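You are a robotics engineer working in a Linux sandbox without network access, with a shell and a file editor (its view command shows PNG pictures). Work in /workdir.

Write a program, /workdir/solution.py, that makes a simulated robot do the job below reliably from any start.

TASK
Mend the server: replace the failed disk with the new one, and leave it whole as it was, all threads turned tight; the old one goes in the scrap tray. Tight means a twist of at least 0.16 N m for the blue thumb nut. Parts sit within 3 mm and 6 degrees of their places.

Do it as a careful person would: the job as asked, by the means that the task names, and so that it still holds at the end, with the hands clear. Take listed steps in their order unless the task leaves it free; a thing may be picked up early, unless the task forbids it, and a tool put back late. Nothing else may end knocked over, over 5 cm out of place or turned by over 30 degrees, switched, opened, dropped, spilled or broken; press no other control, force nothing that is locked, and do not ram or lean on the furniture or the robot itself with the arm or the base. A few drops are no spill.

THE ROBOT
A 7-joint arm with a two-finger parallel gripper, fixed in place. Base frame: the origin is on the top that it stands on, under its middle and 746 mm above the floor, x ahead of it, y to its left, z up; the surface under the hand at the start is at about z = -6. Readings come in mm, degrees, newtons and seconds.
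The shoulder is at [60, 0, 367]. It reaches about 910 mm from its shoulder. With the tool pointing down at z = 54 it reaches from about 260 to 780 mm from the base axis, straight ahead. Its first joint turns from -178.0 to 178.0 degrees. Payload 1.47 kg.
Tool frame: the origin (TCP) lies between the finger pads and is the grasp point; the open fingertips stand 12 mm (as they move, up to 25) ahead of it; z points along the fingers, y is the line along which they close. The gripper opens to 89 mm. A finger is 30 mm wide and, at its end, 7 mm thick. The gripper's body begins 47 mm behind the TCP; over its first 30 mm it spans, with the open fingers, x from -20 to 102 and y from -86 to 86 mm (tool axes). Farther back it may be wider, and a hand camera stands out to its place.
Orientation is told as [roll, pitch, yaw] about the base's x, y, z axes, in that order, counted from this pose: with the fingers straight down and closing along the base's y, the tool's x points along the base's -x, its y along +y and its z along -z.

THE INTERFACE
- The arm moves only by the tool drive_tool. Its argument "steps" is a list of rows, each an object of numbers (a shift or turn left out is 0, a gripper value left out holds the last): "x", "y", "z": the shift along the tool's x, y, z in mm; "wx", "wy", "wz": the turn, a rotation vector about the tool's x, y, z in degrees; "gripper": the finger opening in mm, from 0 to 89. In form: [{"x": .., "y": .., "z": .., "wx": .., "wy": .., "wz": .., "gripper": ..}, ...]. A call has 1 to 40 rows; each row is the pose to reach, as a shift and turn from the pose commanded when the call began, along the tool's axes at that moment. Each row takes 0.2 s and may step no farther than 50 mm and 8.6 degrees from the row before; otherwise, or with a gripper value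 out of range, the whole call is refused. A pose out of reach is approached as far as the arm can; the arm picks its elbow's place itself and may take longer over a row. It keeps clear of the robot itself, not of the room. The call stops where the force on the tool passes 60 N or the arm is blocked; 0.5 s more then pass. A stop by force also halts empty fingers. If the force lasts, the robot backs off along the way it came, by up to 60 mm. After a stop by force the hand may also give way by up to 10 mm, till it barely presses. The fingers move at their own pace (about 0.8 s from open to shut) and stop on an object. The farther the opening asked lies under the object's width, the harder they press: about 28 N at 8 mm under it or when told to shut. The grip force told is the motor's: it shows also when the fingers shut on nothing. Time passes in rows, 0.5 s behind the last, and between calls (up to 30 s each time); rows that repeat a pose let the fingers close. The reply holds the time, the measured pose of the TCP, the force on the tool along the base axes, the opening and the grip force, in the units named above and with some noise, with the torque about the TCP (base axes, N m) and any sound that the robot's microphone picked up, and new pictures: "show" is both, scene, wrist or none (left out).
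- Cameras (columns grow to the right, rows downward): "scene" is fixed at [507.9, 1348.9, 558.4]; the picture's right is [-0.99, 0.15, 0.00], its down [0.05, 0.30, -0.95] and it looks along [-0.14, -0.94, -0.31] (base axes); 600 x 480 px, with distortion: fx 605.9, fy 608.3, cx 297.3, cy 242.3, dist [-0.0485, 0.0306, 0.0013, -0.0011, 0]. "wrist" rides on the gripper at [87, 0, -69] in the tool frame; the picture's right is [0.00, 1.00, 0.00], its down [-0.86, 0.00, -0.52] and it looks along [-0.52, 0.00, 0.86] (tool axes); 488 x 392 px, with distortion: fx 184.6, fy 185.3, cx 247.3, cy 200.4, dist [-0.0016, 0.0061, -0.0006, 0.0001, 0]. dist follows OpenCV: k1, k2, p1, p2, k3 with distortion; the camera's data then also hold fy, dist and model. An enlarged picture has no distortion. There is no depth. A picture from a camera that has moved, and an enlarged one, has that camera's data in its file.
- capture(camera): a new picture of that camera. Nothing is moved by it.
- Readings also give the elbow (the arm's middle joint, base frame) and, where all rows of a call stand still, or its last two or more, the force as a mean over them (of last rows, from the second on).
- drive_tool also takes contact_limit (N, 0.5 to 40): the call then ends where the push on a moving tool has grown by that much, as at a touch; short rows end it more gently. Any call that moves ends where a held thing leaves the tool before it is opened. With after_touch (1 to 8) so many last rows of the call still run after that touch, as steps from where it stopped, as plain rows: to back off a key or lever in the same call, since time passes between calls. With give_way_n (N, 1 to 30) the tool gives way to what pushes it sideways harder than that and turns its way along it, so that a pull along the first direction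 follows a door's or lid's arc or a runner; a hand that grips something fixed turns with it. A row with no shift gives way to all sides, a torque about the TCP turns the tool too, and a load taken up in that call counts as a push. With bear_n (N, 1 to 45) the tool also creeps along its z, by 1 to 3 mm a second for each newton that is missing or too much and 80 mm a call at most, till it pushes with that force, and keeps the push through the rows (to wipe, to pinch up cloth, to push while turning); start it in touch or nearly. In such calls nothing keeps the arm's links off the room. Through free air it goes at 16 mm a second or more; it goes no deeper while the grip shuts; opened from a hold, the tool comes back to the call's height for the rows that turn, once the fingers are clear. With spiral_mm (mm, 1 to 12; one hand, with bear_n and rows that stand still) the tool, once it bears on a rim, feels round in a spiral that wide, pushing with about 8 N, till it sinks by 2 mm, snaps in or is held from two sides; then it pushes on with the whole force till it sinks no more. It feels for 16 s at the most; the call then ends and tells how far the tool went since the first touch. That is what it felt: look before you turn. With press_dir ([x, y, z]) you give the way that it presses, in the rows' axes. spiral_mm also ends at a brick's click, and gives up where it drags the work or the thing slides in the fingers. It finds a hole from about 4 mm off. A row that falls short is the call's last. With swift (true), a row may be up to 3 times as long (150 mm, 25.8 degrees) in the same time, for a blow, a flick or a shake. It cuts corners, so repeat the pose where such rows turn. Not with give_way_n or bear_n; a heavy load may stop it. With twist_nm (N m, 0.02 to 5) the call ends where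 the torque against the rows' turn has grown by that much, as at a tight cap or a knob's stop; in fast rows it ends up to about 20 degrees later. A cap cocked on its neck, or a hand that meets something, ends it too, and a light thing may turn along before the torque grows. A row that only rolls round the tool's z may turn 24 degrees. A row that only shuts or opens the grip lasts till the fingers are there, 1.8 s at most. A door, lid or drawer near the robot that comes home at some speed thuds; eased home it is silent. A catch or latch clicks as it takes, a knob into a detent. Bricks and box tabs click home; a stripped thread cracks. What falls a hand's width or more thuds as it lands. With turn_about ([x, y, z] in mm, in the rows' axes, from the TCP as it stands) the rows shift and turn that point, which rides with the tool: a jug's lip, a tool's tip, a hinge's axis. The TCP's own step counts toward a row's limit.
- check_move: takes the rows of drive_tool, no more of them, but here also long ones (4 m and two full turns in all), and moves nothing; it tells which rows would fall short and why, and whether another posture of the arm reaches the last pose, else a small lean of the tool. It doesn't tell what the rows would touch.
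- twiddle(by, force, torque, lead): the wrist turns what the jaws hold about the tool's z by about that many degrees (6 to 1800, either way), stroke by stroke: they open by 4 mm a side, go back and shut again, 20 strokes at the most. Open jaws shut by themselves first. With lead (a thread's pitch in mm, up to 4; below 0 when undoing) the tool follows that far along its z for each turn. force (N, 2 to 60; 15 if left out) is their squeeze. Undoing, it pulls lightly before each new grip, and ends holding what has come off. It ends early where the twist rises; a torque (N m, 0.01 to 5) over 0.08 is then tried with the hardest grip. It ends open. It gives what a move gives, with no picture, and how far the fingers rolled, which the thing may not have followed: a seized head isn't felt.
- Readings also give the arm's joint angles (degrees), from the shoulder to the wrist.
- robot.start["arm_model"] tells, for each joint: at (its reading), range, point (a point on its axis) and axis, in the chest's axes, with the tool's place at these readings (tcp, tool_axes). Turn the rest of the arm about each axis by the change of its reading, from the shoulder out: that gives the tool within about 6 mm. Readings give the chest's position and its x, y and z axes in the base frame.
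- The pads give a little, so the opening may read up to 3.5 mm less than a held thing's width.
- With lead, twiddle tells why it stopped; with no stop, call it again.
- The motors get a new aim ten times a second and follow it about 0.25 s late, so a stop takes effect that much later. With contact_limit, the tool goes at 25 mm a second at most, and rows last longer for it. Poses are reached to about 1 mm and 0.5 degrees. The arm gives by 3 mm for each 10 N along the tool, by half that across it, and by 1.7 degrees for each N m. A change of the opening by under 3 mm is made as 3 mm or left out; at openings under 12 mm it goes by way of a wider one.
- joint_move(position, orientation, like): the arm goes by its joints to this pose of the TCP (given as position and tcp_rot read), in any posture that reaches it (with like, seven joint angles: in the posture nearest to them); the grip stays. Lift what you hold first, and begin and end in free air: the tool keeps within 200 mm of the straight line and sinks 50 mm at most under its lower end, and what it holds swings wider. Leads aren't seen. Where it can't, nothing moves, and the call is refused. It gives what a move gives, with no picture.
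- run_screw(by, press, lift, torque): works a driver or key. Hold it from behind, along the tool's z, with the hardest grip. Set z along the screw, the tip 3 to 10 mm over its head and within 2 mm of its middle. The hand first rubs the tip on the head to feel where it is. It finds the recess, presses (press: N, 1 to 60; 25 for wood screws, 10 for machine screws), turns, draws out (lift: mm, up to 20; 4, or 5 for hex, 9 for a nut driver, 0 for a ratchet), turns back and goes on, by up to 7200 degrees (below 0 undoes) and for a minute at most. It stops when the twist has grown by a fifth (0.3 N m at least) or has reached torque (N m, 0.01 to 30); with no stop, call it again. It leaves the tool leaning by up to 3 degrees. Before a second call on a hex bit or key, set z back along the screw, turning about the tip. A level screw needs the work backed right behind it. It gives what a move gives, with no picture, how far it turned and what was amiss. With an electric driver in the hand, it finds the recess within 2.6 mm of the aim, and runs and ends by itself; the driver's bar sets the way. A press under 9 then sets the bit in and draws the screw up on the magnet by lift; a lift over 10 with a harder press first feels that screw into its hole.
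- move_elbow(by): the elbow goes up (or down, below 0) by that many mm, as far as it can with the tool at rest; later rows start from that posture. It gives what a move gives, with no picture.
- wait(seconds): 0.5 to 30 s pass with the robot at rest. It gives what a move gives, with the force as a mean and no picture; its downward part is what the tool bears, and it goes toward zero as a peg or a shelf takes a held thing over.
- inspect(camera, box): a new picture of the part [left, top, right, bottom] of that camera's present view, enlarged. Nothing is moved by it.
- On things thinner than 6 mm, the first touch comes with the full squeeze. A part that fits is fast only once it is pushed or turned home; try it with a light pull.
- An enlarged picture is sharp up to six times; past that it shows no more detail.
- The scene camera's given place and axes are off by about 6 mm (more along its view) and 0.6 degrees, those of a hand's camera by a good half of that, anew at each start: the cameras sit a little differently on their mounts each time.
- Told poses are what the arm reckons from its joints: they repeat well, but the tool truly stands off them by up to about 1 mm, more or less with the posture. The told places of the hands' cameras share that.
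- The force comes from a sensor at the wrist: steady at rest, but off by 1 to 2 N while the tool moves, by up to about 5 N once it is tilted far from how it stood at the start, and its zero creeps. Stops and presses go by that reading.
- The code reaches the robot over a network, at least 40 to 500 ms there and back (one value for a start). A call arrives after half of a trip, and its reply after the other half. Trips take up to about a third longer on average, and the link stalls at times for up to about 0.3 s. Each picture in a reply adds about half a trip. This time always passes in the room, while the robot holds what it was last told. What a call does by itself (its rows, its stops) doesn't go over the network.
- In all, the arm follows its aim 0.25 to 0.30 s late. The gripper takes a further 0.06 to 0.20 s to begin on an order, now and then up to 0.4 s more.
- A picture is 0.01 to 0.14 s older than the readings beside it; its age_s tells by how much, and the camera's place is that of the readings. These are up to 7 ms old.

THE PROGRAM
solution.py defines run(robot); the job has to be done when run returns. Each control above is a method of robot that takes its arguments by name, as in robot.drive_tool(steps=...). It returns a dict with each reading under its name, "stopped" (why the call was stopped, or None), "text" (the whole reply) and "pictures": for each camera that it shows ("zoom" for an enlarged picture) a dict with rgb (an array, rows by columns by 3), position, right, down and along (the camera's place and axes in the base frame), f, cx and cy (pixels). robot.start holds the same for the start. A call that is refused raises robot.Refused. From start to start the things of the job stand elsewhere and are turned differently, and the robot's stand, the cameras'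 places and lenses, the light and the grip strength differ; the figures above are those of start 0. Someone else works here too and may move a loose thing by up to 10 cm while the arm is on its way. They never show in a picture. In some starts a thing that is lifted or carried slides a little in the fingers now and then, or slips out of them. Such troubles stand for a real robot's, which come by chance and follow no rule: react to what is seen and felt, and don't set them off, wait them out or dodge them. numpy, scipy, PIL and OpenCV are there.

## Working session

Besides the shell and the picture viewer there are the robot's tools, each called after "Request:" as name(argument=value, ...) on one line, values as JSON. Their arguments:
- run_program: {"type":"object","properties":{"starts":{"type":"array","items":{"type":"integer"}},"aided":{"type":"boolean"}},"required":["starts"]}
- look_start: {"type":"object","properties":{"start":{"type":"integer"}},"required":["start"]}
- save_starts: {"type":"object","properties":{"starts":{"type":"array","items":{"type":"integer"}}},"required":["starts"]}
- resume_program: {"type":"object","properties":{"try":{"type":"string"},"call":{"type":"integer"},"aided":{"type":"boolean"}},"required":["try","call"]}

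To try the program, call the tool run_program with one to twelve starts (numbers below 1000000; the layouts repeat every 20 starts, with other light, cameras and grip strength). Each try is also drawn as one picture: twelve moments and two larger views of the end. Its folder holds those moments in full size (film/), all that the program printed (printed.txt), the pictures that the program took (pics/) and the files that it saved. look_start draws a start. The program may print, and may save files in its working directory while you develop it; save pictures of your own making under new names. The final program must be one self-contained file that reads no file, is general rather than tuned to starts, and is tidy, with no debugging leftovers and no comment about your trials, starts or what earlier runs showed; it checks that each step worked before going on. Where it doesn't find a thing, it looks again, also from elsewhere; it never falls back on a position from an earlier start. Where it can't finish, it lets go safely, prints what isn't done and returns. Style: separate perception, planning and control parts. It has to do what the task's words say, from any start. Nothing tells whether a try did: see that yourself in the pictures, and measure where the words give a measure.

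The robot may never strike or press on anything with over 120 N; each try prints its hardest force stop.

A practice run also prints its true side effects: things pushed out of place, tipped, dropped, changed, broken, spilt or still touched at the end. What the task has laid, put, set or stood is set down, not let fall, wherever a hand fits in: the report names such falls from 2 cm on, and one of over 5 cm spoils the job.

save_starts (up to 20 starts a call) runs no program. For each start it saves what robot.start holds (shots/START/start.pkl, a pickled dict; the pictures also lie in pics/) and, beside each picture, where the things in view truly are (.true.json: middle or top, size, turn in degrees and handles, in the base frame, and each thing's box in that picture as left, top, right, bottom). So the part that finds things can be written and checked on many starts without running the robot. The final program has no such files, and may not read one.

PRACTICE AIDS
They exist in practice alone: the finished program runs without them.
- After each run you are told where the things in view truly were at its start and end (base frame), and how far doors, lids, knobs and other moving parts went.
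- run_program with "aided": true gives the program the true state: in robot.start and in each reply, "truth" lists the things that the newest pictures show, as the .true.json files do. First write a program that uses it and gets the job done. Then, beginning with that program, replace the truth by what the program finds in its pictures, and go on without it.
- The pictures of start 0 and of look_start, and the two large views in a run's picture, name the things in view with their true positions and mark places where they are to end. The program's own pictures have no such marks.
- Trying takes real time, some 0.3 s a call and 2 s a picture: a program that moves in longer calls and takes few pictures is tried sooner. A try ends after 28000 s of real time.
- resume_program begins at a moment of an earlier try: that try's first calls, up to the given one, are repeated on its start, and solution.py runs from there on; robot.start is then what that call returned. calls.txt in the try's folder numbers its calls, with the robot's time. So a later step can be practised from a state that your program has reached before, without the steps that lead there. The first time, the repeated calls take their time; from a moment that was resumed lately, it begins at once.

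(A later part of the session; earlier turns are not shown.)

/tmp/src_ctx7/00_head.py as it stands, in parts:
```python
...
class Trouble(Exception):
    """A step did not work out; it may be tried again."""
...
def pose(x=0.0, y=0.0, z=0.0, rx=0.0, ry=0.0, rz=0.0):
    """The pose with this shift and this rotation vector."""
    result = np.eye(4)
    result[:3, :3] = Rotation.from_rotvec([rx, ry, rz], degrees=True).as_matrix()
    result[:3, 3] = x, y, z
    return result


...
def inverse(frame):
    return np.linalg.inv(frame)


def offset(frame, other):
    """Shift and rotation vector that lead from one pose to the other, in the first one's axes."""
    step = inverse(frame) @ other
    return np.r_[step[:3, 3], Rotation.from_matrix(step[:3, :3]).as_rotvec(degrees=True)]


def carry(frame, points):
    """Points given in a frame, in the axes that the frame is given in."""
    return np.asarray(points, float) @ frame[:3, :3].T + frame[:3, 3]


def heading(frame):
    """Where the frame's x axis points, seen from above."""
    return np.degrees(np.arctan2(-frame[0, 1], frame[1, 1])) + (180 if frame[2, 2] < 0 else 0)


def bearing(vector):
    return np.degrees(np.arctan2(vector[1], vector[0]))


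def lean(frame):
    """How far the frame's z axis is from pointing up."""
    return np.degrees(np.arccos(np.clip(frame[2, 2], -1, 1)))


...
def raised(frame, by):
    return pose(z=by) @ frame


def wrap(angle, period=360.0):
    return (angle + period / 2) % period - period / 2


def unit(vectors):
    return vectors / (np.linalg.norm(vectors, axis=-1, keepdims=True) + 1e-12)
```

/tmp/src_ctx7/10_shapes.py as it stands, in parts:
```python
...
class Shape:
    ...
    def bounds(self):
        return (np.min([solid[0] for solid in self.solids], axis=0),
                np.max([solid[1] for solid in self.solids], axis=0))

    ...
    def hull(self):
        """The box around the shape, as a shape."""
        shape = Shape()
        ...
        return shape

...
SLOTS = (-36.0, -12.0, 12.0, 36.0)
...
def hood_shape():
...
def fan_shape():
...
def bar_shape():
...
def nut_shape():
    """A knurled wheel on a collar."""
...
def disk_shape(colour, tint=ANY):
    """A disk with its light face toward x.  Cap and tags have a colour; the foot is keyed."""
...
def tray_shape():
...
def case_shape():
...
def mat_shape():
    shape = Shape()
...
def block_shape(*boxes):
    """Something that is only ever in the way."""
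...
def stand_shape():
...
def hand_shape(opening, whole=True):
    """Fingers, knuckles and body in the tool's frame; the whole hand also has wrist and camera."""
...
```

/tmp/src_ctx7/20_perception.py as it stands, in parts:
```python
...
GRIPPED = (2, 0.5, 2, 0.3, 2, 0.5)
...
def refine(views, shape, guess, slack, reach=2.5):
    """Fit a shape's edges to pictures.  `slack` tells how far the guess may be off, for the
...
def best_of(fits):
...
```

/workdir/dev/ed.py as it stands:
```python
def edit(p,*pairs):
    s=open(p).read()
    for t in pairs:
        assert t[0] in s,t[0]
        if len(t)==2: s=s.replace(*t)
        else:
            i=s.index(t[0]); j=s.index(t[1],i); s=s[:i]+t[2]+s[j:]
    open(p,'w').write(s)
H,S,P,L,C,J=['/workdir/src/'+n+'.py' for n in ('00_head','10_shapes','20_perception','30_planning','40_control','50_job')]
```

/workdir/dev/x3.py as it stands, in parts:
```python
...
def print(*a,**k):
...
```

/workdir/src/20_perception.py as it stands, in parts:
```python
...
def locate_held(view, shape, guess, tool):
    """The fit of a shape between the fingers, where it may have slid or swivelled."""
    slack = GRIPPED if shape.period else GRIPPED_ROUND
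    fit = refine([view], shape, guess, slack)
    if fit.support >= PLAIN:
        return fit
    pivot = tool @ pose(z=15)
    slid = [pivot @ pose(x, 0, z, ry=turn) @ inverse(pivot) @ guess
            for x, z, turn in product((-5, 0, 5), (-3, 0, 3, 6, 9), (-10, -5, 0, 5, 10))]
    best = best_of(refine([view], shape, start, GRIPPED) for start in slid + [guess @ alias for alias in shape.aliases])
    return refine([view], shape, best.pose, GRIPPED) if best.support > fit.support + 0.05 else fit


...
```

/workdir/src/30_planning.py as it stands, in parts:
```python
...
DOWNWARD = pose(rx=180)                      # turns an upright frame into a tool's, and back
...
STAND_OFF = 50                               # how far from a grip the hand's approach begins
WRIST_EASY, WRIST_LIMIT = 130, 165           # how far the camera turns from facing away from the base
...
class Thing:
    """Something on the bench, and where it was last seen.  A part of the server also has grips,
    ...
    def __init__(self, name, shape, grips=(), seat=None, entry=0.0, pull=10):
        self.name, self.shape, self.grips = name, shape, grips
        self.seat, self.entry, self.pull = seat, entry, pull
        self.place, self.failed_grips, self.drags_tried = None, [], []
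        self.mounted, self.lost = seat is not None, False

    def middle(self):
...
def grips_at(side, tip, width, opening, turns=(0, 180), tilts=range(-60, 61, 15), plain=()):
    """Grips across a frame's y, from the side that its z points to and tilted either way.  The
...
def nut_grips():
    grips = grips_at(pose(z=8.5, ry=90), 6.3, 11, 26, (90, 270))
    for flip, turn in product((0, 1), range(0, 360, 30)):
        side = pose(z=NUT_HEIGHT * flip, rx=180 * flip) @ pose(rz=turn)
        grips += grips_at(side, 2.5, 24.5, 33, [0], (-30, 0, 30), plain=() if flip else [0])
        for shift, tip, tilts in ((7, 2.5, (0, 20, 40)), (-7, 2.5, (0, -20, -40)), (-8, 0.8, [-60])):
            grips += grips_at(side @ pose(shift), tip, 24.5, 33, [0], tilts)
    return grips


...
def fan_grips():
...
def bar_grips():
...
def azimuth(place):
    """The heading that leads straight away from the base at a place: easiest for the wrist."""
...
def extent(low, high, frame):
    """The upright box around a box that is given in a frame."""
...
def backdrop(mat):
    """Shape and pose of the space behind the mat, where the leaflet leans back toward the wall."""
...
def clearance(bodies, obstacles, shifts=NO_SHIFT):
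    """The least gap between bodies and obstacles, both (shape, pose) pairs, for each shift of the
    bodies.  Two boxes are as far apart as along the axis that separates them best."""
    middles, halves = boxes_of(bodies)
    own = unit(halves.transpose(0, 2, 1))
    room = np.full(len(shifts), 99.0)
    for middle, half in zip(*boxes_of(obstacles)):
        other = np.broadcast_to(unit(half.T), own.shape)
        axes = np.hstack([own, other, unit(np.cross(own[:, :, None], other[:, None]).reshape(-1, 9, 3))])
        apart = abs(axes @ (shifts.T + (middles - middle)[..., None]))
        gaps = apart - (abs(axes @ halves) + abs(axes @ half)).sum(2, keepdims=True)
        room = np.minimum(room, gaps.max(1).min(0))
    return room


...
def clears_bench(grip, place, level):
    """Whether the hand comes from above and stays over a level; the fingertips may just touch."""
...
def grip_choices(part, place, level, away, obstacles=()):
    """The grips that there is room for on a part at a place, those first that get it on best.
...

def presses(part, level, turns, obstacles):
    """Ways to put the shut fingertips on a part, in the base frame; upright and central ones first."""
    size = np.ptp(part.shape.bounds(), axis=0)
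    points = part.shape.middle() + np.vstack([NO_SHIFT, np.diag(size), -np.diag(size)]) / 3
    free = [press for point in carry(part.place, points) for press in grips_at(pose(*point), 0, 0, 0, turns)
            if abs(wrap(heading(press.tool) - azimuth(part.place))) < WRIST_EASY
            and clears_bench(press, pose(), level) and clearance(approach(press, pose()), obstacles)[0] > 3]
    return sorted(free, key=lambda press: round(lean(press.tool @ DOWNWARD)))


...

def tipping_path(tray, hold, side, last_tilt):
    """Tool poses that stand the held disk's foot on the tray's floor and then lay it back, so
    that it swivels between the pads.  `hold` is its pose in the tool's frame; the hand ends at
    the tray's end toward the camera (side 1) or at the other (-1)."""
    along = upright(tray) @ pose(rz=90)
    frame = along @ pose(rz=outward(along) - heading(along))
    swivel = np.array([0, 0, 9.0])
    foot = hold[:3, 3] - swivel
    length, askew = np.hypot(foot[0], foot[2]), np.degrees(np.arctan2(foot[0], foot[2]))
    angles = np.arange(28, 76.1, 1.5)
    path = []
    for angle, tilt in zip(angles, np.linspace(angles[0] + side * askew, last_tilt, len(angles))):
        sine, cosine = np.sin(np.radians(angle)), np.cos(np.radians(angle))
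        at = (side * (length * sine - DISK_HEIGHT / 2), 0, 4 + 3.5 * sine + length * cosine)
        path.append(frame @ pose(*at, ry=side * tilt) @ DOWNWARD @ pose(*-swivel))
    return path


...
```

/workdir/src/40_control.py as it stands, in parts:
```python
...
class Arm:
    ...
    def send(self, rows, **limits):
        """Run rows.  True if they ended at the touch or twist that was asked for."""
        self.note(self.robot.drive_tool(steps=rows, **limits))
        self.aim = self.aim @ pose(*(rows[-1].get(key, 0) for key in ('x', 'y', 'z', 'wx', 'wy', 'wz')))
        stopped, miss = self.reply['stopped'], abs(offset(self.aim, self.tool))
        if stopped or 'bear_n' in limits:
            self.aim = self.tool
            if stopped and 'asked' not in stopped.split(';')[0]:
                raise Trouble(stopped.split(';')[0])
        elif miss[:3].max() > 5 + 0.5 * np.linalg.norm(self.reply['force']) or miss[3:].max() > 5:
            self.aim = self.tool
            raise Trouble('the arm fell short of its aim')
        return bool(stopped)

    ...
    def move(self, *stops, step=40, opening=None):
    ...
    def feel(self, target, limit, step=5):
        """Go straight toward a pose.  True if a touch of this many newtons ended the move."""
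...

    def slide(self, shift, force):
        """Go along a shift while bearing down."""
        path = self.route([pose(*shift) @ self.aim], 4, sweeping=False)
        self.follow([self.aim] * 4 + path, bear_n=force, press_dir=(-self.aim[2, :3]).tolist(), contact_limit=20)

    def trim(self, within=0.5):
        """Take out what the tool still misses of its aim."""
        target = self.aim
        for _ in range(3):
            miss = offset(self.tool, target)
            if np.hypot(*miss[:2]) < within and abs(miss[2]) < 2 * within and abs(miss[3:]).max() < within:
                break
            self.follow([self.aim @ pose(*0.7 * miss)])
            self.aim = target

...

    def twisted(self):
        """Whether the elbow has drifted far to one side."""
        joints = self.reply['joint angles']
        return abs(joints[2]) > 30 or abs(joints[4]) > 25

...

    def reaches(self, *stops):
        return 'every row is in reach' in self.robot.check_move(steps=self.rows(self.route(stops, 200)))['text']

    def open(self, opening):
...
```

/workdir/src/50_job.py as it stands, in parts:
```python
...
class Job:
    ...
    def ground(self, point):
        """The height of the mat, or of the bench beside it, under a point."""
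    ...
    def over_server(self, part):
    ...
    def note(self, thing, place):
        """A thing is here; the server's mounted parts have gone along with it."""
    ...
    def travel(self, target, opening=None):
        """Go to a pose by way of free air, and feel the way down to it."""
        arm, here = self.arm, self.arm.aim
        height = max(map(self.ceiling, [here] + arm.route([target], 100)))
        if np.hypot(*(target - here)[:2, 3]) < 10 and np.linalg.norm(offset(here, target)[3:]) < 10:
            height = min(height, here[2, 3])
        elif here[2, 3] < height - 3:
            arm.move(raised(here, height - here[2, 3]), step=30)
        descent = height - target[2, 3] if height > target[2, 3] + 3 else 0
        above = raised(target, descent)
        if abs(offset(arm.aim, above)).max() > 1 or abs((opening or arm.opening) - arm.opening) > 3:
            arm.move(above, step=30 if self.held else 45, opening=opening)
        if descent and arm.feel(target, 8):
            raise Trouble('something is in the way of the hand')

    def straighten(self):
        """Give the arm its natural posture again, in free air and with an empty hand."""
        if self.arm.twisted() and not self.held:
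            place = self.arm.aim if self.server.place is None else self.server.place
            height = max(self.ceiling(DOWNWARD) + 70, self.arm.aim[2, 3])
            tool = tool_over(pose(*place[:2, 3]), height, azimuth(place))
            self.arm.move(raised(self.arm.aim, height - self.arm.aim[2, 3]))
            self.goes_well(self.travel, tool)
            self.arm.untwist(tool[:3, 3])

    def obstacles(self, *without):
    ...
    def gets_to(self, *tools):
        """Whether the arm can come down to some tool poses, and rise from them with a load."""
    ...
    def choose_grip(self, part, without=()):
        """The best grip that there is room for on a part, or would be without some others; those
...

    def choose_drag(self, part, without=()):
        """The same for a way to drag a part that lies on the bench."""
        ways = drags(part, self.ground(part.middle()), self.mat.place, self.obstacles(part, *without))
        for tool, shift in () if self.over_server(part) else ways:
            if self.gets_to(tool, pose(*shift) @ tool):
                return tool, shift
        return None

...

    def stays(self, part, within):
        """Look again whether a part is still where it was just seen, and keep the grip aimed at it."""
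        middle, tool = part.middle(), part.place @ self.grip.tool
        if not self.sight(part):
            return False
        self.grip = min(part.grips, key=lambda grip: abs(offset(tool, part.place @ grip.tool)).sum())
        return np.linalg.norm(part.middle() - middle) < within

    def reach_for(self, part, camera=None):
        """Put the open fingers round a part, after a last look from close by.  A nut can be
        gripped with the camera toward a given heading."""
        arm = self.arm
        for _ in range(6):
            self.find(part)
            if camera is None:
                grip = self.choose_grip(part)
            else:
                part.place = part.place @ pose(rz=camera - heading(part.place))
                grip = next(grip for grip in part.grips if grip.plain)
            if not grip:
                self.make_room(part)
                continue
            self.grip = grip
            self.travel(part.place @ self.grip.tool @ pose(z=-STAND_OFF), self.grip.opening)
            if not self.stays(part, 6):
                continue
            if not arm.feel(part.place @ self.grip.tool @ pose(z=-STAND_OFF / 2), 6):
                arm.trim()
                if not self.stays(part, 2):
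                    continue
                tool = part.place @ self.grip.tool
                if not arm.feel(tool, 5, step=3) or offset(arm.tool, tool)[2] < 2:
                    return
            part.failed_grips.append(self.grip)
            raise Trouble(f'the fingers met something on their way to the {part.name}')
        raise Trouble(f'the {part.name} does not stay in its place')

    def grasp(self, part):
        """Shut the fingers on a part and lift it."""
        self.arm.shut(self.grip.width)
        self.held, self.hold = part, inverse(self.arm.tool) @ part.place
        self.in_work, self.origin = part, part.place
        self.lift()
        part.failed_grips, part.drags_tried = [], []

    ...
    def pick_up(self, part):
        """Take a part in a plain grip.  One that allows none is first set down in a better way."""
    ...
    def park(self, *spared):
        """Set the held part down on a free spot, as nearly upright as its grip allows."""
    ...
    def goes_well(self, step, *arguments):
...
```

```bash
cd /workdir; for s in 5 8 9; do python3 dev/dr.py 031_start$s fan 7 | cut -c1-150; done; for s in 3 6; do python3 dev/dr.py 031_start$s clamp 6 | cut -c1-150; done; python3 dev/dr.py 031_start4 fan 6| cut -c1-150
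```

```text
== 031_start5 fan 22
465 v083[-8 89 -1 -1 0] DRAG [-7 105 38 90 180]->[-7 138 36] F[0 0 -1]
502 v091[-8 89 -1 -1 0] DRAG [-6 104 38 90 180]->[7 118 38] F[-1 1 1] STOP
539 v099[-8 88 -1 -1 0] DRAG [-7 103 38 90 180]->[-42 137 32] F[0 0 -1]
576 v107[-8 90 -1 -1 0] DRAG [-7 107 38 0 180]->[-8 139 28] F[-1 0 -1]
613 v115[-8 89 -1 -1 0] DRAG [-7 105 38 90 180]->[27 139 31] F[0 0 -1]
650 v123[-7 89 -1 -1 0] DRAG [-7 105 37 90 180]->[-41 139 33] F[-1 0 -1]
652 v123[-7 89 -1 -1 0] reach_for Trouble('the fan deck does not stay in its place
== 031_start8 fan 22
445 v076[27 84 0 -2 2] DRAG [74 85 39 45 165]->[75 104 38] F[0 -2 3]
475 v077[27 86 0 -3 0] DRAG [73 86 39 45 165]->[86 98 37] F[-1 1 1]
505 v078[27 87 0 -4 0] DRAG [74 86 39 45 165]->[64 100 39] F[0 -2 5]
546 v083[27 87 5 -4 3] DRAG [27 103 36 90 180]->[-19 103 37] F[1 -3 5]
586 v090[27 87 5 -4 3] DRAG [73 88 39 45 165]->[86 101 36] F[0 1 1]
616 v093[29 86 -2 -4 7] DRAG [75 86 39 45 165]->[75 105 38] F[0 -1 3]
618 v093[29 86 -2 -4 7] reach_for Trouble('the fan deck does not stay in its place
== 031_start9 fan 22
561 v099[29 -79 -1 0 0] DRAG [29 -83 41 -90 165]->[47 -85 41] F[-3 -1 4]
606 v107[30 -79 0 0 0] DRAG [78 -82 41 -45 165]->[69 -94 41] F[3 2 6]
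650 v115[30 -79 0 0 0] DRAG [75 -84 41 -45 165]->[75 -102 40] F[0 2 5]
715 v123[30 -79 0 179 0] DRAG [30 -83 41 -90 165]->[13 -83 41] F[3 -1 4]
780 v131[30 -79 0 179 0] DRAG [26 -98 41 45 165]->[38 -111 37] F[0 -2 1]
824 v139[30 -79 -1 179 0] DRAG [78 -82 41 -45 165]->[67 -95 41] F[2 1 4]
826 v139[30 -79 -1 179 0] reach_for Trouble('the fan deck does not stay in its place
== 031_start3 clamp 5
718 v120[-30 108 10 -179 178] DRAG [-30 107 34 90 180]->[-62 108 34] F[2 0 4]
756 v121[-52 108 10 -179 177] DRAG [-53 108 34 90 180]->[-69 108 35] F[2 0 5]
774 v124[-61 108 10 -179 179] reach_for Trouble('the fingers met something on their way 
801 v128[-61 108 10 -179 179] reach_for Trouble('the fingers met something on their way 
830 v132[-60 108 10 -179 180] reach_for Trouble('the fingers met something on their way 
== 031_start6 clamp 21
641 v111[-48 77 0 -180 4] DRAG [-47 81 37 90 165]->[-47 115 28] F[0 -1 0]
693 v116[-48 77 5 -180 8] DRAG [-48 80 37 90 165]->[-72 104 31] F[1 0 1]
745 v123[-48 78 6 -180 5] DRAG [-47 81 37 90 165]->[-48 114 28] F[-1 0 2]
797 v130[-48 77 5 -180 8] DRAG [-47 81 37 90 165]->[-13 114 28] F[0 0 0]
849 v137[-48 78 5 -180 8] DRAG [-47 81 37 89 165]->[-71 104 31] F[0 0 0]
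901 v144[-48 78 5 -180 6] DRAG [-48 82 37 90 165]->[-48 115 28] F[0 0 0]
== 031_start4 fan 7
483 v084[15 81 0 178 0] DRAG [15 83 41 90 165]->[0 84 41] F[1 -2 4]
501 v087[-3 81 -1 178 0] GRASP  fan d [-71 83 26 -2 120]
517 v087[-3 81 -1 178 0] park Trouble('the arm fell short of its aim')
537 v087[-3 81 -1 178 0] park Trouble('the arm fell short of its aim')
557 v087[-3 81 -1 178 0] park Trouble('the arm fell short of its aim')
567 v087[-3 81 -1 178 0] put_away Trouble('the arm fell short of its aim')
```

```bash
cd /workdir; sed -n '503p;510,517p;528,537p' runs/031_start4/log.txt | grep -v " > " | sed 's/{[^}]*}//; s/F \[.*\] Tz [^ ]*//' | cut -c1-170; echo; grep -B2 "!! .*fell short" runs/031_start5/log.txt | grep "send\|> " | sed 's/{[^}]*}//; s/F \[.*\] Tz [^ ]*//' | cut -c1-150 | head -12; python3 dev/dr.py 031_start5 first 8 | cut -c1-150; python3 dev/dr.py 031_start0 second 8 | cut -c1-150;  python3 dev/dr.py 031_start1 first 8 | cut -c1-150; python3 dev/dr.py 031_start1 second 8 | cut -c1-150; python3 dev/dr.py 031_start9 first 8 | cut -c1-150
```

```text
  797.9     send 1   -> [-70.8  82.9  26.2  -1.5 120. ]  g 23.9 j -28 40 16 144 -133 69 175  
  801.4   SPOT fan deck [ 223.1 -216.5   -4.9 -135.     0.1]
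  804.3     send 7   -> [-71.6  83.3 215.5  -1.5 120.1]  g 23.9 j -31 -5 17 156 -114 42 151  
  810.7     send 19   -> [ 174.  -264.6  216.    45.3  120.2]  g 23.9 j 68 -70 -139 60 -152 -52 79  
  817.4     send 30  {'contact_limit': 8} -> [ 174.5 -264.2   67.4   45.3  120.2]  g 23.9 j 74 -91 -143 43 -151 -53 68  
  817.4     locate_held v089 fan deck sup 0.96 at [ 223.1 -214.2   40.4 -134.7    0.1] d [-0.08 -0.08 -0.21  0.02  0.02  0.01] 0.1s
  820.0     send 8  {'contact_limit': 5} -> [ 173.3 -263.2   28.7   44.9  120.1]  g 23.9 j 81 -103 -146 23 -148 -60 69  
  821.4     send 11  {'contact_limit': 4} -> [ 173.1 -263.6   26.8   44.8  120.2]  g 23.9 j 81 -102 -147 24 -147 -59 68  
  826.5   SPOT fan deck [ 223.1 -216.5   -4.9 -135.     0.1]
  829.4     send 7   -> [ 173.  -264.9  216.2   45.1  120.5]  g 23.9 j 70 -68 -145 61 -145 -53 75  
  836.0     send 30  {'contact_limit': 8} -> [ 172.8 -265.7   66.7   45.2  120.5]  g 23.9 j 75 -90 -148 44 -144 -54 66  
  836.0     locate_held v091 fan deck sup 0.98 at [ 221.4 -216.    39.4 -134.8    0.3] d [-0.01  0.   -0.03  0.02  0.    0.01] 0.2s
  838.6     send 8  {'contact_limit': 5} -> [ 171.5 -263.9   27.4   45.1  120.5]  g 23.9 j 82 -102 -153 24 -141 -60 67  
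  839.8     send 10  {'contact_limit': 4} -> [ 171.3 -263.9   25.2   44.9  120.6]  g 23.9 j 81 -101 -154 26 -140 -59 66  

  300.8     send 1   -> [193.6 -95.8  53.  -21.7 178.7]  g 33.1 j -19 84 -1 27 1 68 -6  
  301.9     send 1   -> [193.4 -94.9  53.5 -21.7 178.6]  g 33.1 j -19 82 -1 30 1 67 -6  
== 031_start5 first 4
132 v030[197 -97 -1 -52 0] reach_for Trouble('the arm fell short of its aim')
157 v034[197 -97 -1 -52 0] GRASP  first [187 -93 28 -22 160] PUT [-10 186 23 -15 161]
193 v040[1 184 -6 -45 0] GRASP  first [1 184 20 -15 180] PUT [179 -8 26 -15 180]
253 v043[179 -8 0 -45 0] GRASP  secon [59 0 186 52 180]
== 031_start0 second 6
264 v052[-35 -28 160 93 91] GRASP  secon [-37 -20 193 4 165]
279 v052[-35 -28 160 93 91] park Trouble('something is in the way of the second thumb 
299 v052[-35 -28 160 93 91] park Trouble('something is in the way of the second thumb 
314 v052[-35 -28 160 93 91] park Trouble('stopped in row 6: the held thing left the to PUT [-103 182 22 -45 154]
344 v052[-35 -28 160 93 91] GRASP  hood [0 0 174 0 180] PUT [180 -94 90 0 180]
384 v052[-35 -28 160 93 91] GRASP  fan d [0 0 156 0 180]
== 031_start1 first 7
108 v022[-110 86 13 -8 180] GRASP  first [-126 88 24 -9 120]
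114 v022[-110 86 13 -8 180] check_hold Trouble('the fingers are 18 mm apart not 24')
145 v026[-116 88 12 -8 180] GRASP  first [-132 90 24 -9 120]
149 v026[-116 88 12 -8 180] lift Trouble('stopped in row 4: the held thing left the to
178 v030[-108 86 12 -8 180] GRASP  first [-124 88 24 -8 120]
189 v030[-108 86 12 -8 180] park Trouble('stopped in row 11: the held thing left the t PUT [-170 -260 20 -90 149]
242 v030[-108 86 12 -8 180] GRASP  secon [58 -2 185 162 180]
== 031_start1 second 5
298 v047[30 -38 148 -141 0] reach_for Trouble('the fingers met something on their way 
321 v051[31 -37 148 -141 0] GRASP  secon [30 -38 174 69 180]
336 v051[31 -37 148 -141 0] park Trouble('something is in the way of the second thumb  PUT [-219 8 26 -15 179]
379 v056[-218 8 0 135 0] GRASP  hood [0 0 174 0 180] PUT [-180 93 90 0 180]
420 v056[-218 8 0 135 0] GRASP  fan d [-1 -1 156 0 180]
== 031_start9 first 8
117 v022[160 2 11 158 90] GRASP  first [152 5 40 -112 180] PUT [162 92 41 44 168]
154 v028[148 94 11 -45 90] reach_for Trouble('the fingers met something on their way 
179 v032[148 94 11 -45 91] GRASP  first [155 87 42 45 179] PUT [155 86 44 45 179]
214 v038[148 94 11 -45 90] GRASP  first [167 75 28 -45 150] PUT [182 177 20 0 120]
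253 v044[200 176 -6 180 0] GRASP  first [201 176 21 0 180]
264 v044[200 176 -6 180 0] park Trouble('stopped in row 7: the held thing left the to
304 v055[191 71 0 42 0] GRASP  first [191 71 26 -18 180] PUT [178 -5 26 -15 180]
367 v058[178 -6 0 45 0] GRASP  secon [58 0 186 51 180]
```

```bash
cd /workdir; f(){ sed -n "$2p" runs/$1/log.txt | grep -v " > " | sed 's/{[^}]*}//; s/ Tz [^ ]*//; s/ j [-0-9 ]*/ /; s/  */ /g' | cut -c1-170; echo; }; f 031_start0 258,290; f 031_start1 290,298;  f 031_start1 328,336; f 031_start3 762,774; grep -n "fell short" runs/031_start5/log.txt | head -3; f 031_start5 96,110
```

```text
 486.2 send 4 -> [-51.2 -21.3 243.4 3. 165.1] F [0.2, 0.2, 0.2] g 26.0 
 486.2 locate_among v051 second thumb nut sup 0.98 at [-35.3 -28.2 160.7 93.2 90.2] d [-0.2 -0.64 -0.24 0.31 -0.65 -0. ] 0.1s
 488.7 send 6 {'contact_limit': 6} -> [-45.7 -19.5 218.6 3.1 165. ] F [0.1, 0.0, 0.3] g 26.0 
 489.6 send 1 -> [-45.4 -20.8 219.1 3.1 164.9] F [0.2, 0.0, 0.2] g 26.0 
 490.6 send 1 -> [-44.4 -20.1 217.7 3.6 165. ] F [0.3, 0.3, 0.2] g 26.0 
 490.6 locate_among v052 second thumb nut sup 1.00 at [-35.1 -28. 160.3 93.4 90.6] d [-0.41 0.19 0.15 0.16 -0.38 -0. ] 0.1s
 493.6 send 9 {'contact_limit': 5} -> [-37.3 -19.5 193.4 3.6 165.1] F [0.1, 0.2, -0.1] g 26.0 
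 494.9 send 1 -> [-38. -18.8 193.4 3.6 165.2] F [0.0, 0.2, 0.0] g 10.9 
 496.5 send 4 {'contact_limit': 6} -> [-37.5 -19. 203.6 3.6 165.2] F [0.1, 0.2, 0.2] g 10.9 
 497.8 send 3 {'contact_limit': 10} -> [-38.2 -19. 218.5 3.6 165.2] F [0.2, 0.1, 0.0] g 10.9 
 497.8 locate_held v053 second thumb nut sup 0.96 at [-31.8 -28.3 192.8 -86.3 89.6] d [ 7.65 3.45 -0.1 0.34 1.11 -0. ] 0.7s
 497.8 SPOT second thumb nut [ -4.3 171.7 6.8 -135. 89.9]
 500.6 send 2 -> [-38.2 -19.1 226. 3.6 165.2] F [-0.1, 0.0, -0.3] g 10.9 
 503.1 send 9 -> [ -2.2 182.7 225.6 -44.9 165.1] F [-0.1, 0.3, 0.1] g 10.9 
 509.9 send 30 {'contact_limit': 8} -> [ -2.5 182.1 76.1 -44.8 165.1] F [0.2, 0.2, 0.0] g 10.9 
 509.9 locate_held v054 second thumb nut sup 1.00 at [ -9.5 177.3 51.2 -135.3 83.9] d [ 0.23 -7.56 1.41 -1.07 6.5 9.98] 1.0s
 513.9 send 9 {'contact_limit': 5} -> [ 1.5 181.2 38.2 -44.7 154.5] F [0.3, 0.2, 0.3] g 10.9 STOP 9: touch 
 513.9 !! park Trouble('something is in the way of the second thumb nut')
 513.9 !! pick_up Trouble('something is in the way of the second thumb nut')
 513.9 !! retrieve Trouble('something is in the way of the second thumb nut')
 513.9 !! recover Trouble('something is in the way of the second thumb nut')
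 517.1 send 4 {'contact_limit': 6} -> [ 0.6 181.1 48.5 -44.7 155. ] F [0.0, 0.3, 0.1] g 10.9 
 519.1 send 6 {'contact_limit': 10} -> [ 0.7 181.1 76.9 -44.7 155. ] F [-0.3, 0.1, -0.1] g 10.9 
 519.1 locate_held v055 second thumb nut sup 1.00 at [ -5.1 171. 52.3 -134.8 89.2] d [-0.61 0.51 0.05 -0.01 0.45 0. ] 0.0s

 484.6 GRIP second thumb nut w24.5 plain at [ 0. 0. 26.] z [ 0. 0. -1.] x [-0.87 0.5 0. ] [ 30.3 -38.3 147.3 -141.1 0.1]
 486.4 send 3 -> [ 29.9 -37.7 222.6 9.1 179.6] F [0.3, 0.4, 0.3] g 32.8 
 486.4 locate_among v046 second thumb nut sup 0.99 at [ 29.9 -38.3 147.7 -141.1 0.1] d [ 0.31 -0.24 0.37 -0. 0. -0. ] 0.1s
 488.3 send 5 {'contact_limit': 6} -> [ 29.5 -37.7 198.2 9. 179.6] F [0.1, 0.5, 0.1] g 32.8 
 489.1 send 1 -> [ 30.2 -37.7 199. 9.1 179.8] F [0.1, 0.3, 0.2] g 32.8 
 489.9 send 1 -> [ 29.8 -38.9 199. 9. 179.7] F [-0.1, 0.3, 0.2] g 32.8 
 490.7 send 1 -> [ 30.3 -38.2 199. 8.5 179.6] F [0.0, 0.5, 0.1] g 32.8 
 490.7 locate_among v047 second thumb nut sup 1.00 at [ 30.2 -38.4 147.8 -141.1 0.1] d [-0.19 0.25 0.13 0. 0.01 -0. ] 0.2s
 493.6 send 9 {'contact_limit': 5} -> [ 30.9 -37.8 178.1 8.6 179.5] F [-0.3, 0.5, 0.6] g 32.8 STOP 9: touch 

 512.5 locate_held v052 second thumb nut sup 0.99 at [ 30.2 -37.1 172.1 -141.1 0.3] d [ 0.59 -0.28 0.48 -0.01 0.1 -0. ] 0.0s
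 512.5 SPOT second thumb nut [-163.9 -72.6 -0.1 135. 0.1]
 514.5 send 3 -> [ 30. -38. 214. 69.2 179.7] F [0.0, 0.3, -0.2] g 23.2 
 517.7 send 13 -> [-164.9 -73.5 214. -14.5 179.5] F [0.4, 0.3, 0.3] g 23.2 
 524.1 send 29 {'contact_limit': 8} -> [-164.8 -73.5 71. -14.5 179.6] F [0.1, 0.3, 0.3] g 23.2 
 524.1 locate_held v053 second thumb nut sup 0.98 at [-164.6 -73.3 44.5 135.3 0.2] d [-0.08 -0.09 0.1 -0.02 -0.02 -0. ] 0.0s
 526.8 send 9 {'contact_limit': 5} -> [-165.5 -73.9 35.6 -14.4 179.5] F [0.0, 0.5, 2.2] g 23.2 STOP 9: touch 

 1239.2 locate_among v122 clamp bar sup 1.00 at [ -60.6 107.8 10.7 -179.3 177.2] d [-9.11 -0.25 -0.25 0.11 -0.11 0.04] 0.3s
 1239.2 check every row is in reach
 1239.2 GRIP clamp bar w24 OTHER at [ 53. -0. -18.] z [0.26 0. 0.97] x [-0.97 -0. 0.26] [ -60.6 107.8 10.7 -179.3 177.2]
 1241.2 send 1 -> [-71.7 106.9 215.5 -0.2 179.8] F [0.8, -0.2, 0.5] g 36.0 
 1242.8 send 4 -> [-102.1 110.2 215. 0.7 164.9] F [0.7, -0.2, 0.8] g 32.9 
 1249.4 send 29 {'contact_limit': 8} -> [-102.2 110.9 74.5 0.6 164.7] F [0.8, -0.3, 0.8] g 32.9 
 1249.4 locate_among v123 clamp bar sup 1.00 at [ -60.9 108.1 9.9 -179.3 178.2] d [ 0.27 0.36 0.72 -0.96 0.27 -0.01] 0.2s
 1252.0 send 6 {'contact_limit': 6} -> [-108.8 109.1 50.2 0.6 164.4] F [0.8, -0.3, 0.8] g 32.9 
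 1253.0 send 1 -> [-107.8 108.6 51.4 0.5 164.8] F [0.6, -0.2, 0.8] g 32.9 
 1254.0 send 1 -> [-106.8 109.4 52.5 0.5 164.8] F [0.7, -0.1, 0.6] g 32.9 
 1255.0 send 1 -> [-107. 109.4 52.4 0.5 164.8] F [0.8, -0.1, 0.6] g 32.9 
 1255.0 locate_among v124 clamp bar sup 1.00 at [ -60.7 107.9 9.9 -179.3 178.9] d [-0.25 -0.22 0.01 -0.72 -0. 0. ] 0.6s
 1258.4 send 9 {'contact_limit': 5} -> [-112.8 107.9 31.7 1.1 164.5] F [0.5, -0.4, 1.7] g 32.9 STOP 9: touch 

133:  301.9  !! reach_for Trouble('the arm fell short of its aim')
134:  301.9  !! pick_up Trouble('the arm fell short of its aim')
135:  301.9  !! retrieve Trouble('the arm fell short of its aim')
 214.6 send 8 -> [164.4 -9.5 215.1 -0.4 179.9] F [-0.2, 0.3, -0.2] g 25.7 
 215.7 send 1 {'contact_limit': 8} -> [164.7 -10.1 212.2 -0.5 179.9] F [-0.2, 0.3, 0.0] g 25.7 
 215.7 locate_among v020 first thumb nut sup 1.00 at [161.3 -8.4 -4.5 171.5 15.2] d [ 1.14 -0.72 -2.53 -0.69 -1.09 0. ] 0.1s
 215.7 check every row is in reach
 215.7 GRIP first thumb nut w24.5 OTHER at [10. -0. 30.] z [-0.34 0. -0.94] x [-0.94 0. 0.34] [161.3 -8.4 -4.5 169. 15.2]
 218.3 send 4 -> [154.8 -7.2 214.1 -11.1 175.3] F [-0.1, 0.3, 0.1] g 32.9 
 224.8 send 28 {'contact_limit': 8} -> [155.2 -7.2 76.9 -11.1 175.4] F [-0.2, 0.2, -0.1] g 32.9 
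 224.8 locate_among v021 first thumb nut sup 0.72 at [159.8 -7.6 -6.7 169. 14.3] d [ 1.01 -0.55 -2.54 0.03 0.87 -0. ] 0.2s
 227.6 send 6 {'contact_limit': 6} -> [154.8 -6.4 50.6 -11. 174.3] F [-0.4, 0.4, 0.1] g 32.9 
 227.6 locate_among v022 first thumb nut sup 0.19 at [161.1 -9.8 -7.9 169. 14.3] d [-1.93 2.01 -0.82 -0.27 0.02 -0. ] 0.3s
 230.6 send 7 -> [154.3 -6.5 214. -11. 174.4] F [0.0, 0.4, -0.1] g 32.9 
 232.4 send 4 -> [161.4 -7.9 212.6 0. 179.9] F [-0.2, 0.4, 0.0] g 25.7 
```

```bash
cd /workdir; cat > /tmp/e4.py <<'EOF'
exec(open('/workdir/dev/ed.py').read())
edit(L,("def presses(","def tipping_path(",'''def fingers_behind(part, level, direction):
    """Tool poses with the shut fingers behind a part that is to go in a direction; upright ones first."""
    frame = pose(*part.middle()[:2], level, rz=direction)
    low, high = extent(*part.shape.bounds(), inverse(frame) @ part.place)
    options = [grip for aside in (0, low[1] / 2, high[1] / 2) for back, turns in ((15, (90, 270)), (20, (0, 180)))
               for grip in grips_at(frame @ pose(low[0] - back, aside), 4.5, 0, 0, turns, range(-30, 31, 10))]
    tools = [grip.tool for grip in options
             if clears_bench(grip, pose(), level) and abs(wrap(heading(grip.tool) - azimuth(frame))) < WRIST_LIMIT]
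    return sorted(tools, key=lambda tool: round(lean(tool @ DOWNWARD)))


def pushes(part, level, mat, obstacles):
    """Ways to push a part to where there is room to grip it: the tool's first pose, and its shift.
    Short ones that lead to an easy grip come first, those tried or over the mat's rim last."""
    ranked, hand = [], hand_shape(0)
    for direction, length in product(heading(mat) + np.arange(0, 360, 90), range(20, 161, 20)):
        shift = carry(pose(rz=direction), (length, 0, 0))
        goal, way = pose(*shift) @ part.place, np.linspace(0, shift + 10 * unit(shift), 9)
        room = clearance([(part.shape.hull(), part.place)], obstacles, way)
        if room.min() < min(room[0], 3) - 4:
            continue
        for grip in grip_choices(part, goal, level, azimuth(goal), obstacles)[:1]:
            outside = (np.abs(extent(*part.shape.bounds(), inverse(mat) @ goal)) > mat_shape().bounds()[1] - 4)
            effort = length + 3 * lean(goal @ grip.tool @ DOWNWARD) + 200 * outside[:, :2].any()
            ranked.append((effort + 80 * part.pushed_toward.count(round(bearing(shift))), direction, way))
    for _, direction, way in sorted(ranked, key=lambda entry: entry[0]):
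        for tool in fingers_behind(part, level, direction):
            hands = [(hand, tool @ pose(z=-back)) for back in (0, STAND_OFF)]
            if clearance(hands, obstacles, way).min() > 3 and clearance(hands, [(part.shape, part.place)])[0] > 1:
                yield tool, way[-1]
                break


'''),
("unit(np.cross(own[:, :, None], other[:, None]).reshape(-1, 9, 3))","unit(np.cross(own[:, :, None], other[:, None]).reshape(-1, 9, 3) + 1e-9)"),
("self.drags_tried = None","self.pushed_toward = None"),
("((7, 2.5, (0, 20, 40)), (-7, 2.5, (0, -20, -40)), (-8, 0.8, [-60])):","((7, 2.5, 0), (-7, 2.5, 0), (3, 2.5, 40), (-3, 2.5, -40), (-4.5, 0.8, -60)):"),
("for shift, tip, tilts in","for shift, tip, tilt in"),("33, [0], tilts)","33, [0], [tilt])"))
edit(C,("    def slide(","    def trim(",""),
("if stopped or 'bear_n' in limits:\n            self.aim = self.tool\n            if stopped and 'asked'","if stopped:\n            self.aim = self.tool\n            if 'asked'"),
("    def twisted(","    def reaches(",'''    def twisted(self, by):
        """Whether the elbow or the forearm has rolled this far to one side."""
        joints = self.reply['joint angles']
        return max(abs(joints[2]), abs(joints[4])) > by

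    def untwist(self, tool):
        """Go to a pose by the joints, with the elbow over the line from the shoulder to the hand."""
        away = azimuth(tool)
        angles = Rotation.from_matrix(tool[:3, :3] * (-1, 1, -1)).as_euler('xyz', degrees=True)
        like = np.array([away, 0, 0, 110, 0, 70 - lean(tool @ DOWNWARD), wrap(away - heading(tool))])
        self.note(self.robot.joint_move(position=tool[:3, 3].tolist(), orientation=angles.tolist(), like=like.tolist()))
        self.aim = self.tool

'''))
edit(P,("""    pivot = tool @ pose(z=15)
    slid =""","    return refine([view], shape, best.pose, GRIPPED) if",'''    pivot, turns = tool @ pose(z=15), (-10, -5, 0, 5, 10) if shape.period else [0]
    starts = [pivot @ pose(x, 0, z, ry=turn) @ inverse(pivot) @ guess
              for x, z, turn in product((-5, 0, 5), (-3, 0, 3, 6, 9), turns)]
    starts += [guess @ alias for alias in shape.aliases if shape.period]
    best = best_of(refine([view], shape, start, GRIPPED) for start in starts)
'''))
edit(J,("    def choose_drag(","    def stays(",'''    def choose_push(self, part, without=()):
        """The same for a way to push a part that lies on the bench."""
        ways = pushes(part, self.ground(part.middle()), self.mat.place, self.obstacles(part, *without))
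        for tool, shift in () if self.over_server(part) else ways:
            if self.gets_to(tool, pose(*shift) @ tool):
                return tool, shift
        return None

    def make_room(self, part):
        """Move aside the fewest loose parts that keep the hand from a part, or else push it clear."""
        loose = [other for other in self.nuts + self.covers
                 if other is not part and not other.mounted and self.choose_grip(other)]
        around = block_shape((0, 0, 380, 260, 0, 200)), pose(*part.middle()[:2], rz=heading(self.mat.place))
        for choose, count in product((self.choose_grip, self.choose_push), range(len(loose) + 1)):
            for others in combinations(loose, count):
                way = choose(part, others)
                if way:
                    for other in others:
                        self.pick_up(other)
                        self.park(around)
                    return None if others else self.push_along(part, *way)
        raise Trouble(f'there is no way to grip the {part.name}')

    def push_along(self, part, tool, shift):
        """Push a part over the bench with the shut fingers."""
        arm = self.arm
        part.pushed_toward.append(round(bearing(shift)))
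        self.travel(tool @ pose(z=-STAND_OFF), opening=1)
        if arm.feel(tool, 4, step=3):
            raise Trouble(f'the fingers met something beside the {part.name}')
        arm.feel(pose(*shift) @ tool, 7)
        part.place = pose(*(arm.tool - tool)[:2, 3] - 6 * unit(shift)[:2]) @ part.place
        arm.move(pose(*-4 * unit(shift)) @ arm.aim)
        arm.feel(arm.aim @ pose(z=-STAND_OFF), 10)

'''),("part.drags_tried = [], []","part.pushed_toward = [], []"),
("offset(arm.tool, tool)[2] < 2:","offset(arm.tool, tool)[2] < (2 if part.mounted else 5):"),
('''        if descent and arm.feel(target, 8):
''','''        if arm.twisted(by=90):
            arm.move(raised(above, 70))
            self.goes_well(arm.untwist, arm.aim)
            arm.move(above)
        if descent and arm.feel(target, 8):
'''),
("if self.arm.twisted() and not","if self.arm.twisted(by=30) and not"),
("self.arm.untwist(tool[:3, 3])","self.arm.untwist(tool)"))
EOF
python3 /tmp/e4.py
cat > dev/t23.py <<'EOF'
exec(open('/workdir/dev/lib.py').read())
rng=np.random.default_rng(0)
for srv,sg in ((pose(538,-179,0,rz=9),-1),(pose(401,-303,0,rz=-59),1)):
  case=srv@pose(rz=0 if sg>0 else 180); mat=case@pose(y=10)
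  obs=[(case_shape(),srv),(tray_shape(),case@pose(255,-10)),(disk_shape('red'),case@pose(150,-20)),(stand_shape(),case@pose(150,-20)),backdrop(mat)]+[(disk_shape('red'),srv@pose(x,0,14)) for x in SLOTS]
  for p,y0,extra in ((Thing('fan',fan_shape(),fan_grips()),73,[(bar_shape(),srv@pose(z=122))]),(Thing('bar',bar_shape(),bar_grips()),61,[]),(Thing('nut',nut_shape(),nut_grips()),61,[(hood_shape(),srv@pose(z=84))])):
    out=[];t=time.time()
    for y in (y0,y0+10,-y0,-y0-10):
        p.place=srv@pose(rng.uniform(-30,30),y)
        if grip_choices(p,p.place,0,azimuth(srv),obs): out.append('grip'); continue
        w=next(pushes(p,0,mat,obs),None)
        out.append(w and (round(carry(inverse(srv),p.place[:3,3])[0]),round(lean(w[0]@DOWNWARD)),*(w[1]@srv[:3,:3]).round()[:2].tolist()))
    print(p.name,out,'%.1f'%((time.time()-t)/4))
EOF
OMP_NUM_THREADS=1 python3 dev/t23.py
```

```text
fan [(8, 10, 130.0, 0.0), (-14, 10, 150.0, 0.0), (-28, 10, 150.0, 0.0), (-29, 20, 150.0, 0.0)] 1.9
bar [None, (25, 20, 50.0, -0.0), None, (14, 20, 70.0, 0.0)] 3.1
nut [None, 'grip', None, (-30, 20, -90.0, -0.0)] 3.5
fan [(21, 10, 110.0, 0.0), 'grip', (14, 10, -150.0, -0.0), 'grip'] 0.8
bar [None, (2, 20, -90.0, -0.0), None, (-5, 20, -70.0, -0.0)] 2.5
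nut [None, (-23, 20, -90.0, -0.0), None, 'grip'] 3.4
```

```bash
cd /workdir; sed -i 's/turns, range(-30, 31, 10))\]/turns, range(-50, 51, 10))]/' src/30_planning.py; OMP_NUM_THREADS=1 python3 dev/t23.py; dev/build.sh dev dev/x4.py
```

```text
fan [(8, 10, 130.0, 0.0), (-14, 10, 150.0, 0.0), (-28, 10, 150.0, 0.0), (-29, 20, 150.0, 0.0)] 2.0
bar [None, (25, 20, 50.0, -0.0), None, (14, 20, 70.0, 0.0)] 3.4
nut [None, 'grip', None, (-30, 20, -90.0, -0.0)] 3.9
fan [(21, 10, 110.0, 0.0), 'grip', (14, 10, -150.0, -0.0), 'grip'] 0.8
bar [None, (2, 20, -90.0, -0.0), None, (-5, 20, -70.0, -0.0)] 2.7
nut [None, (-23, 20, -90.0, -0.0), None, 'grip'] 3.6
2146 solution.py
```

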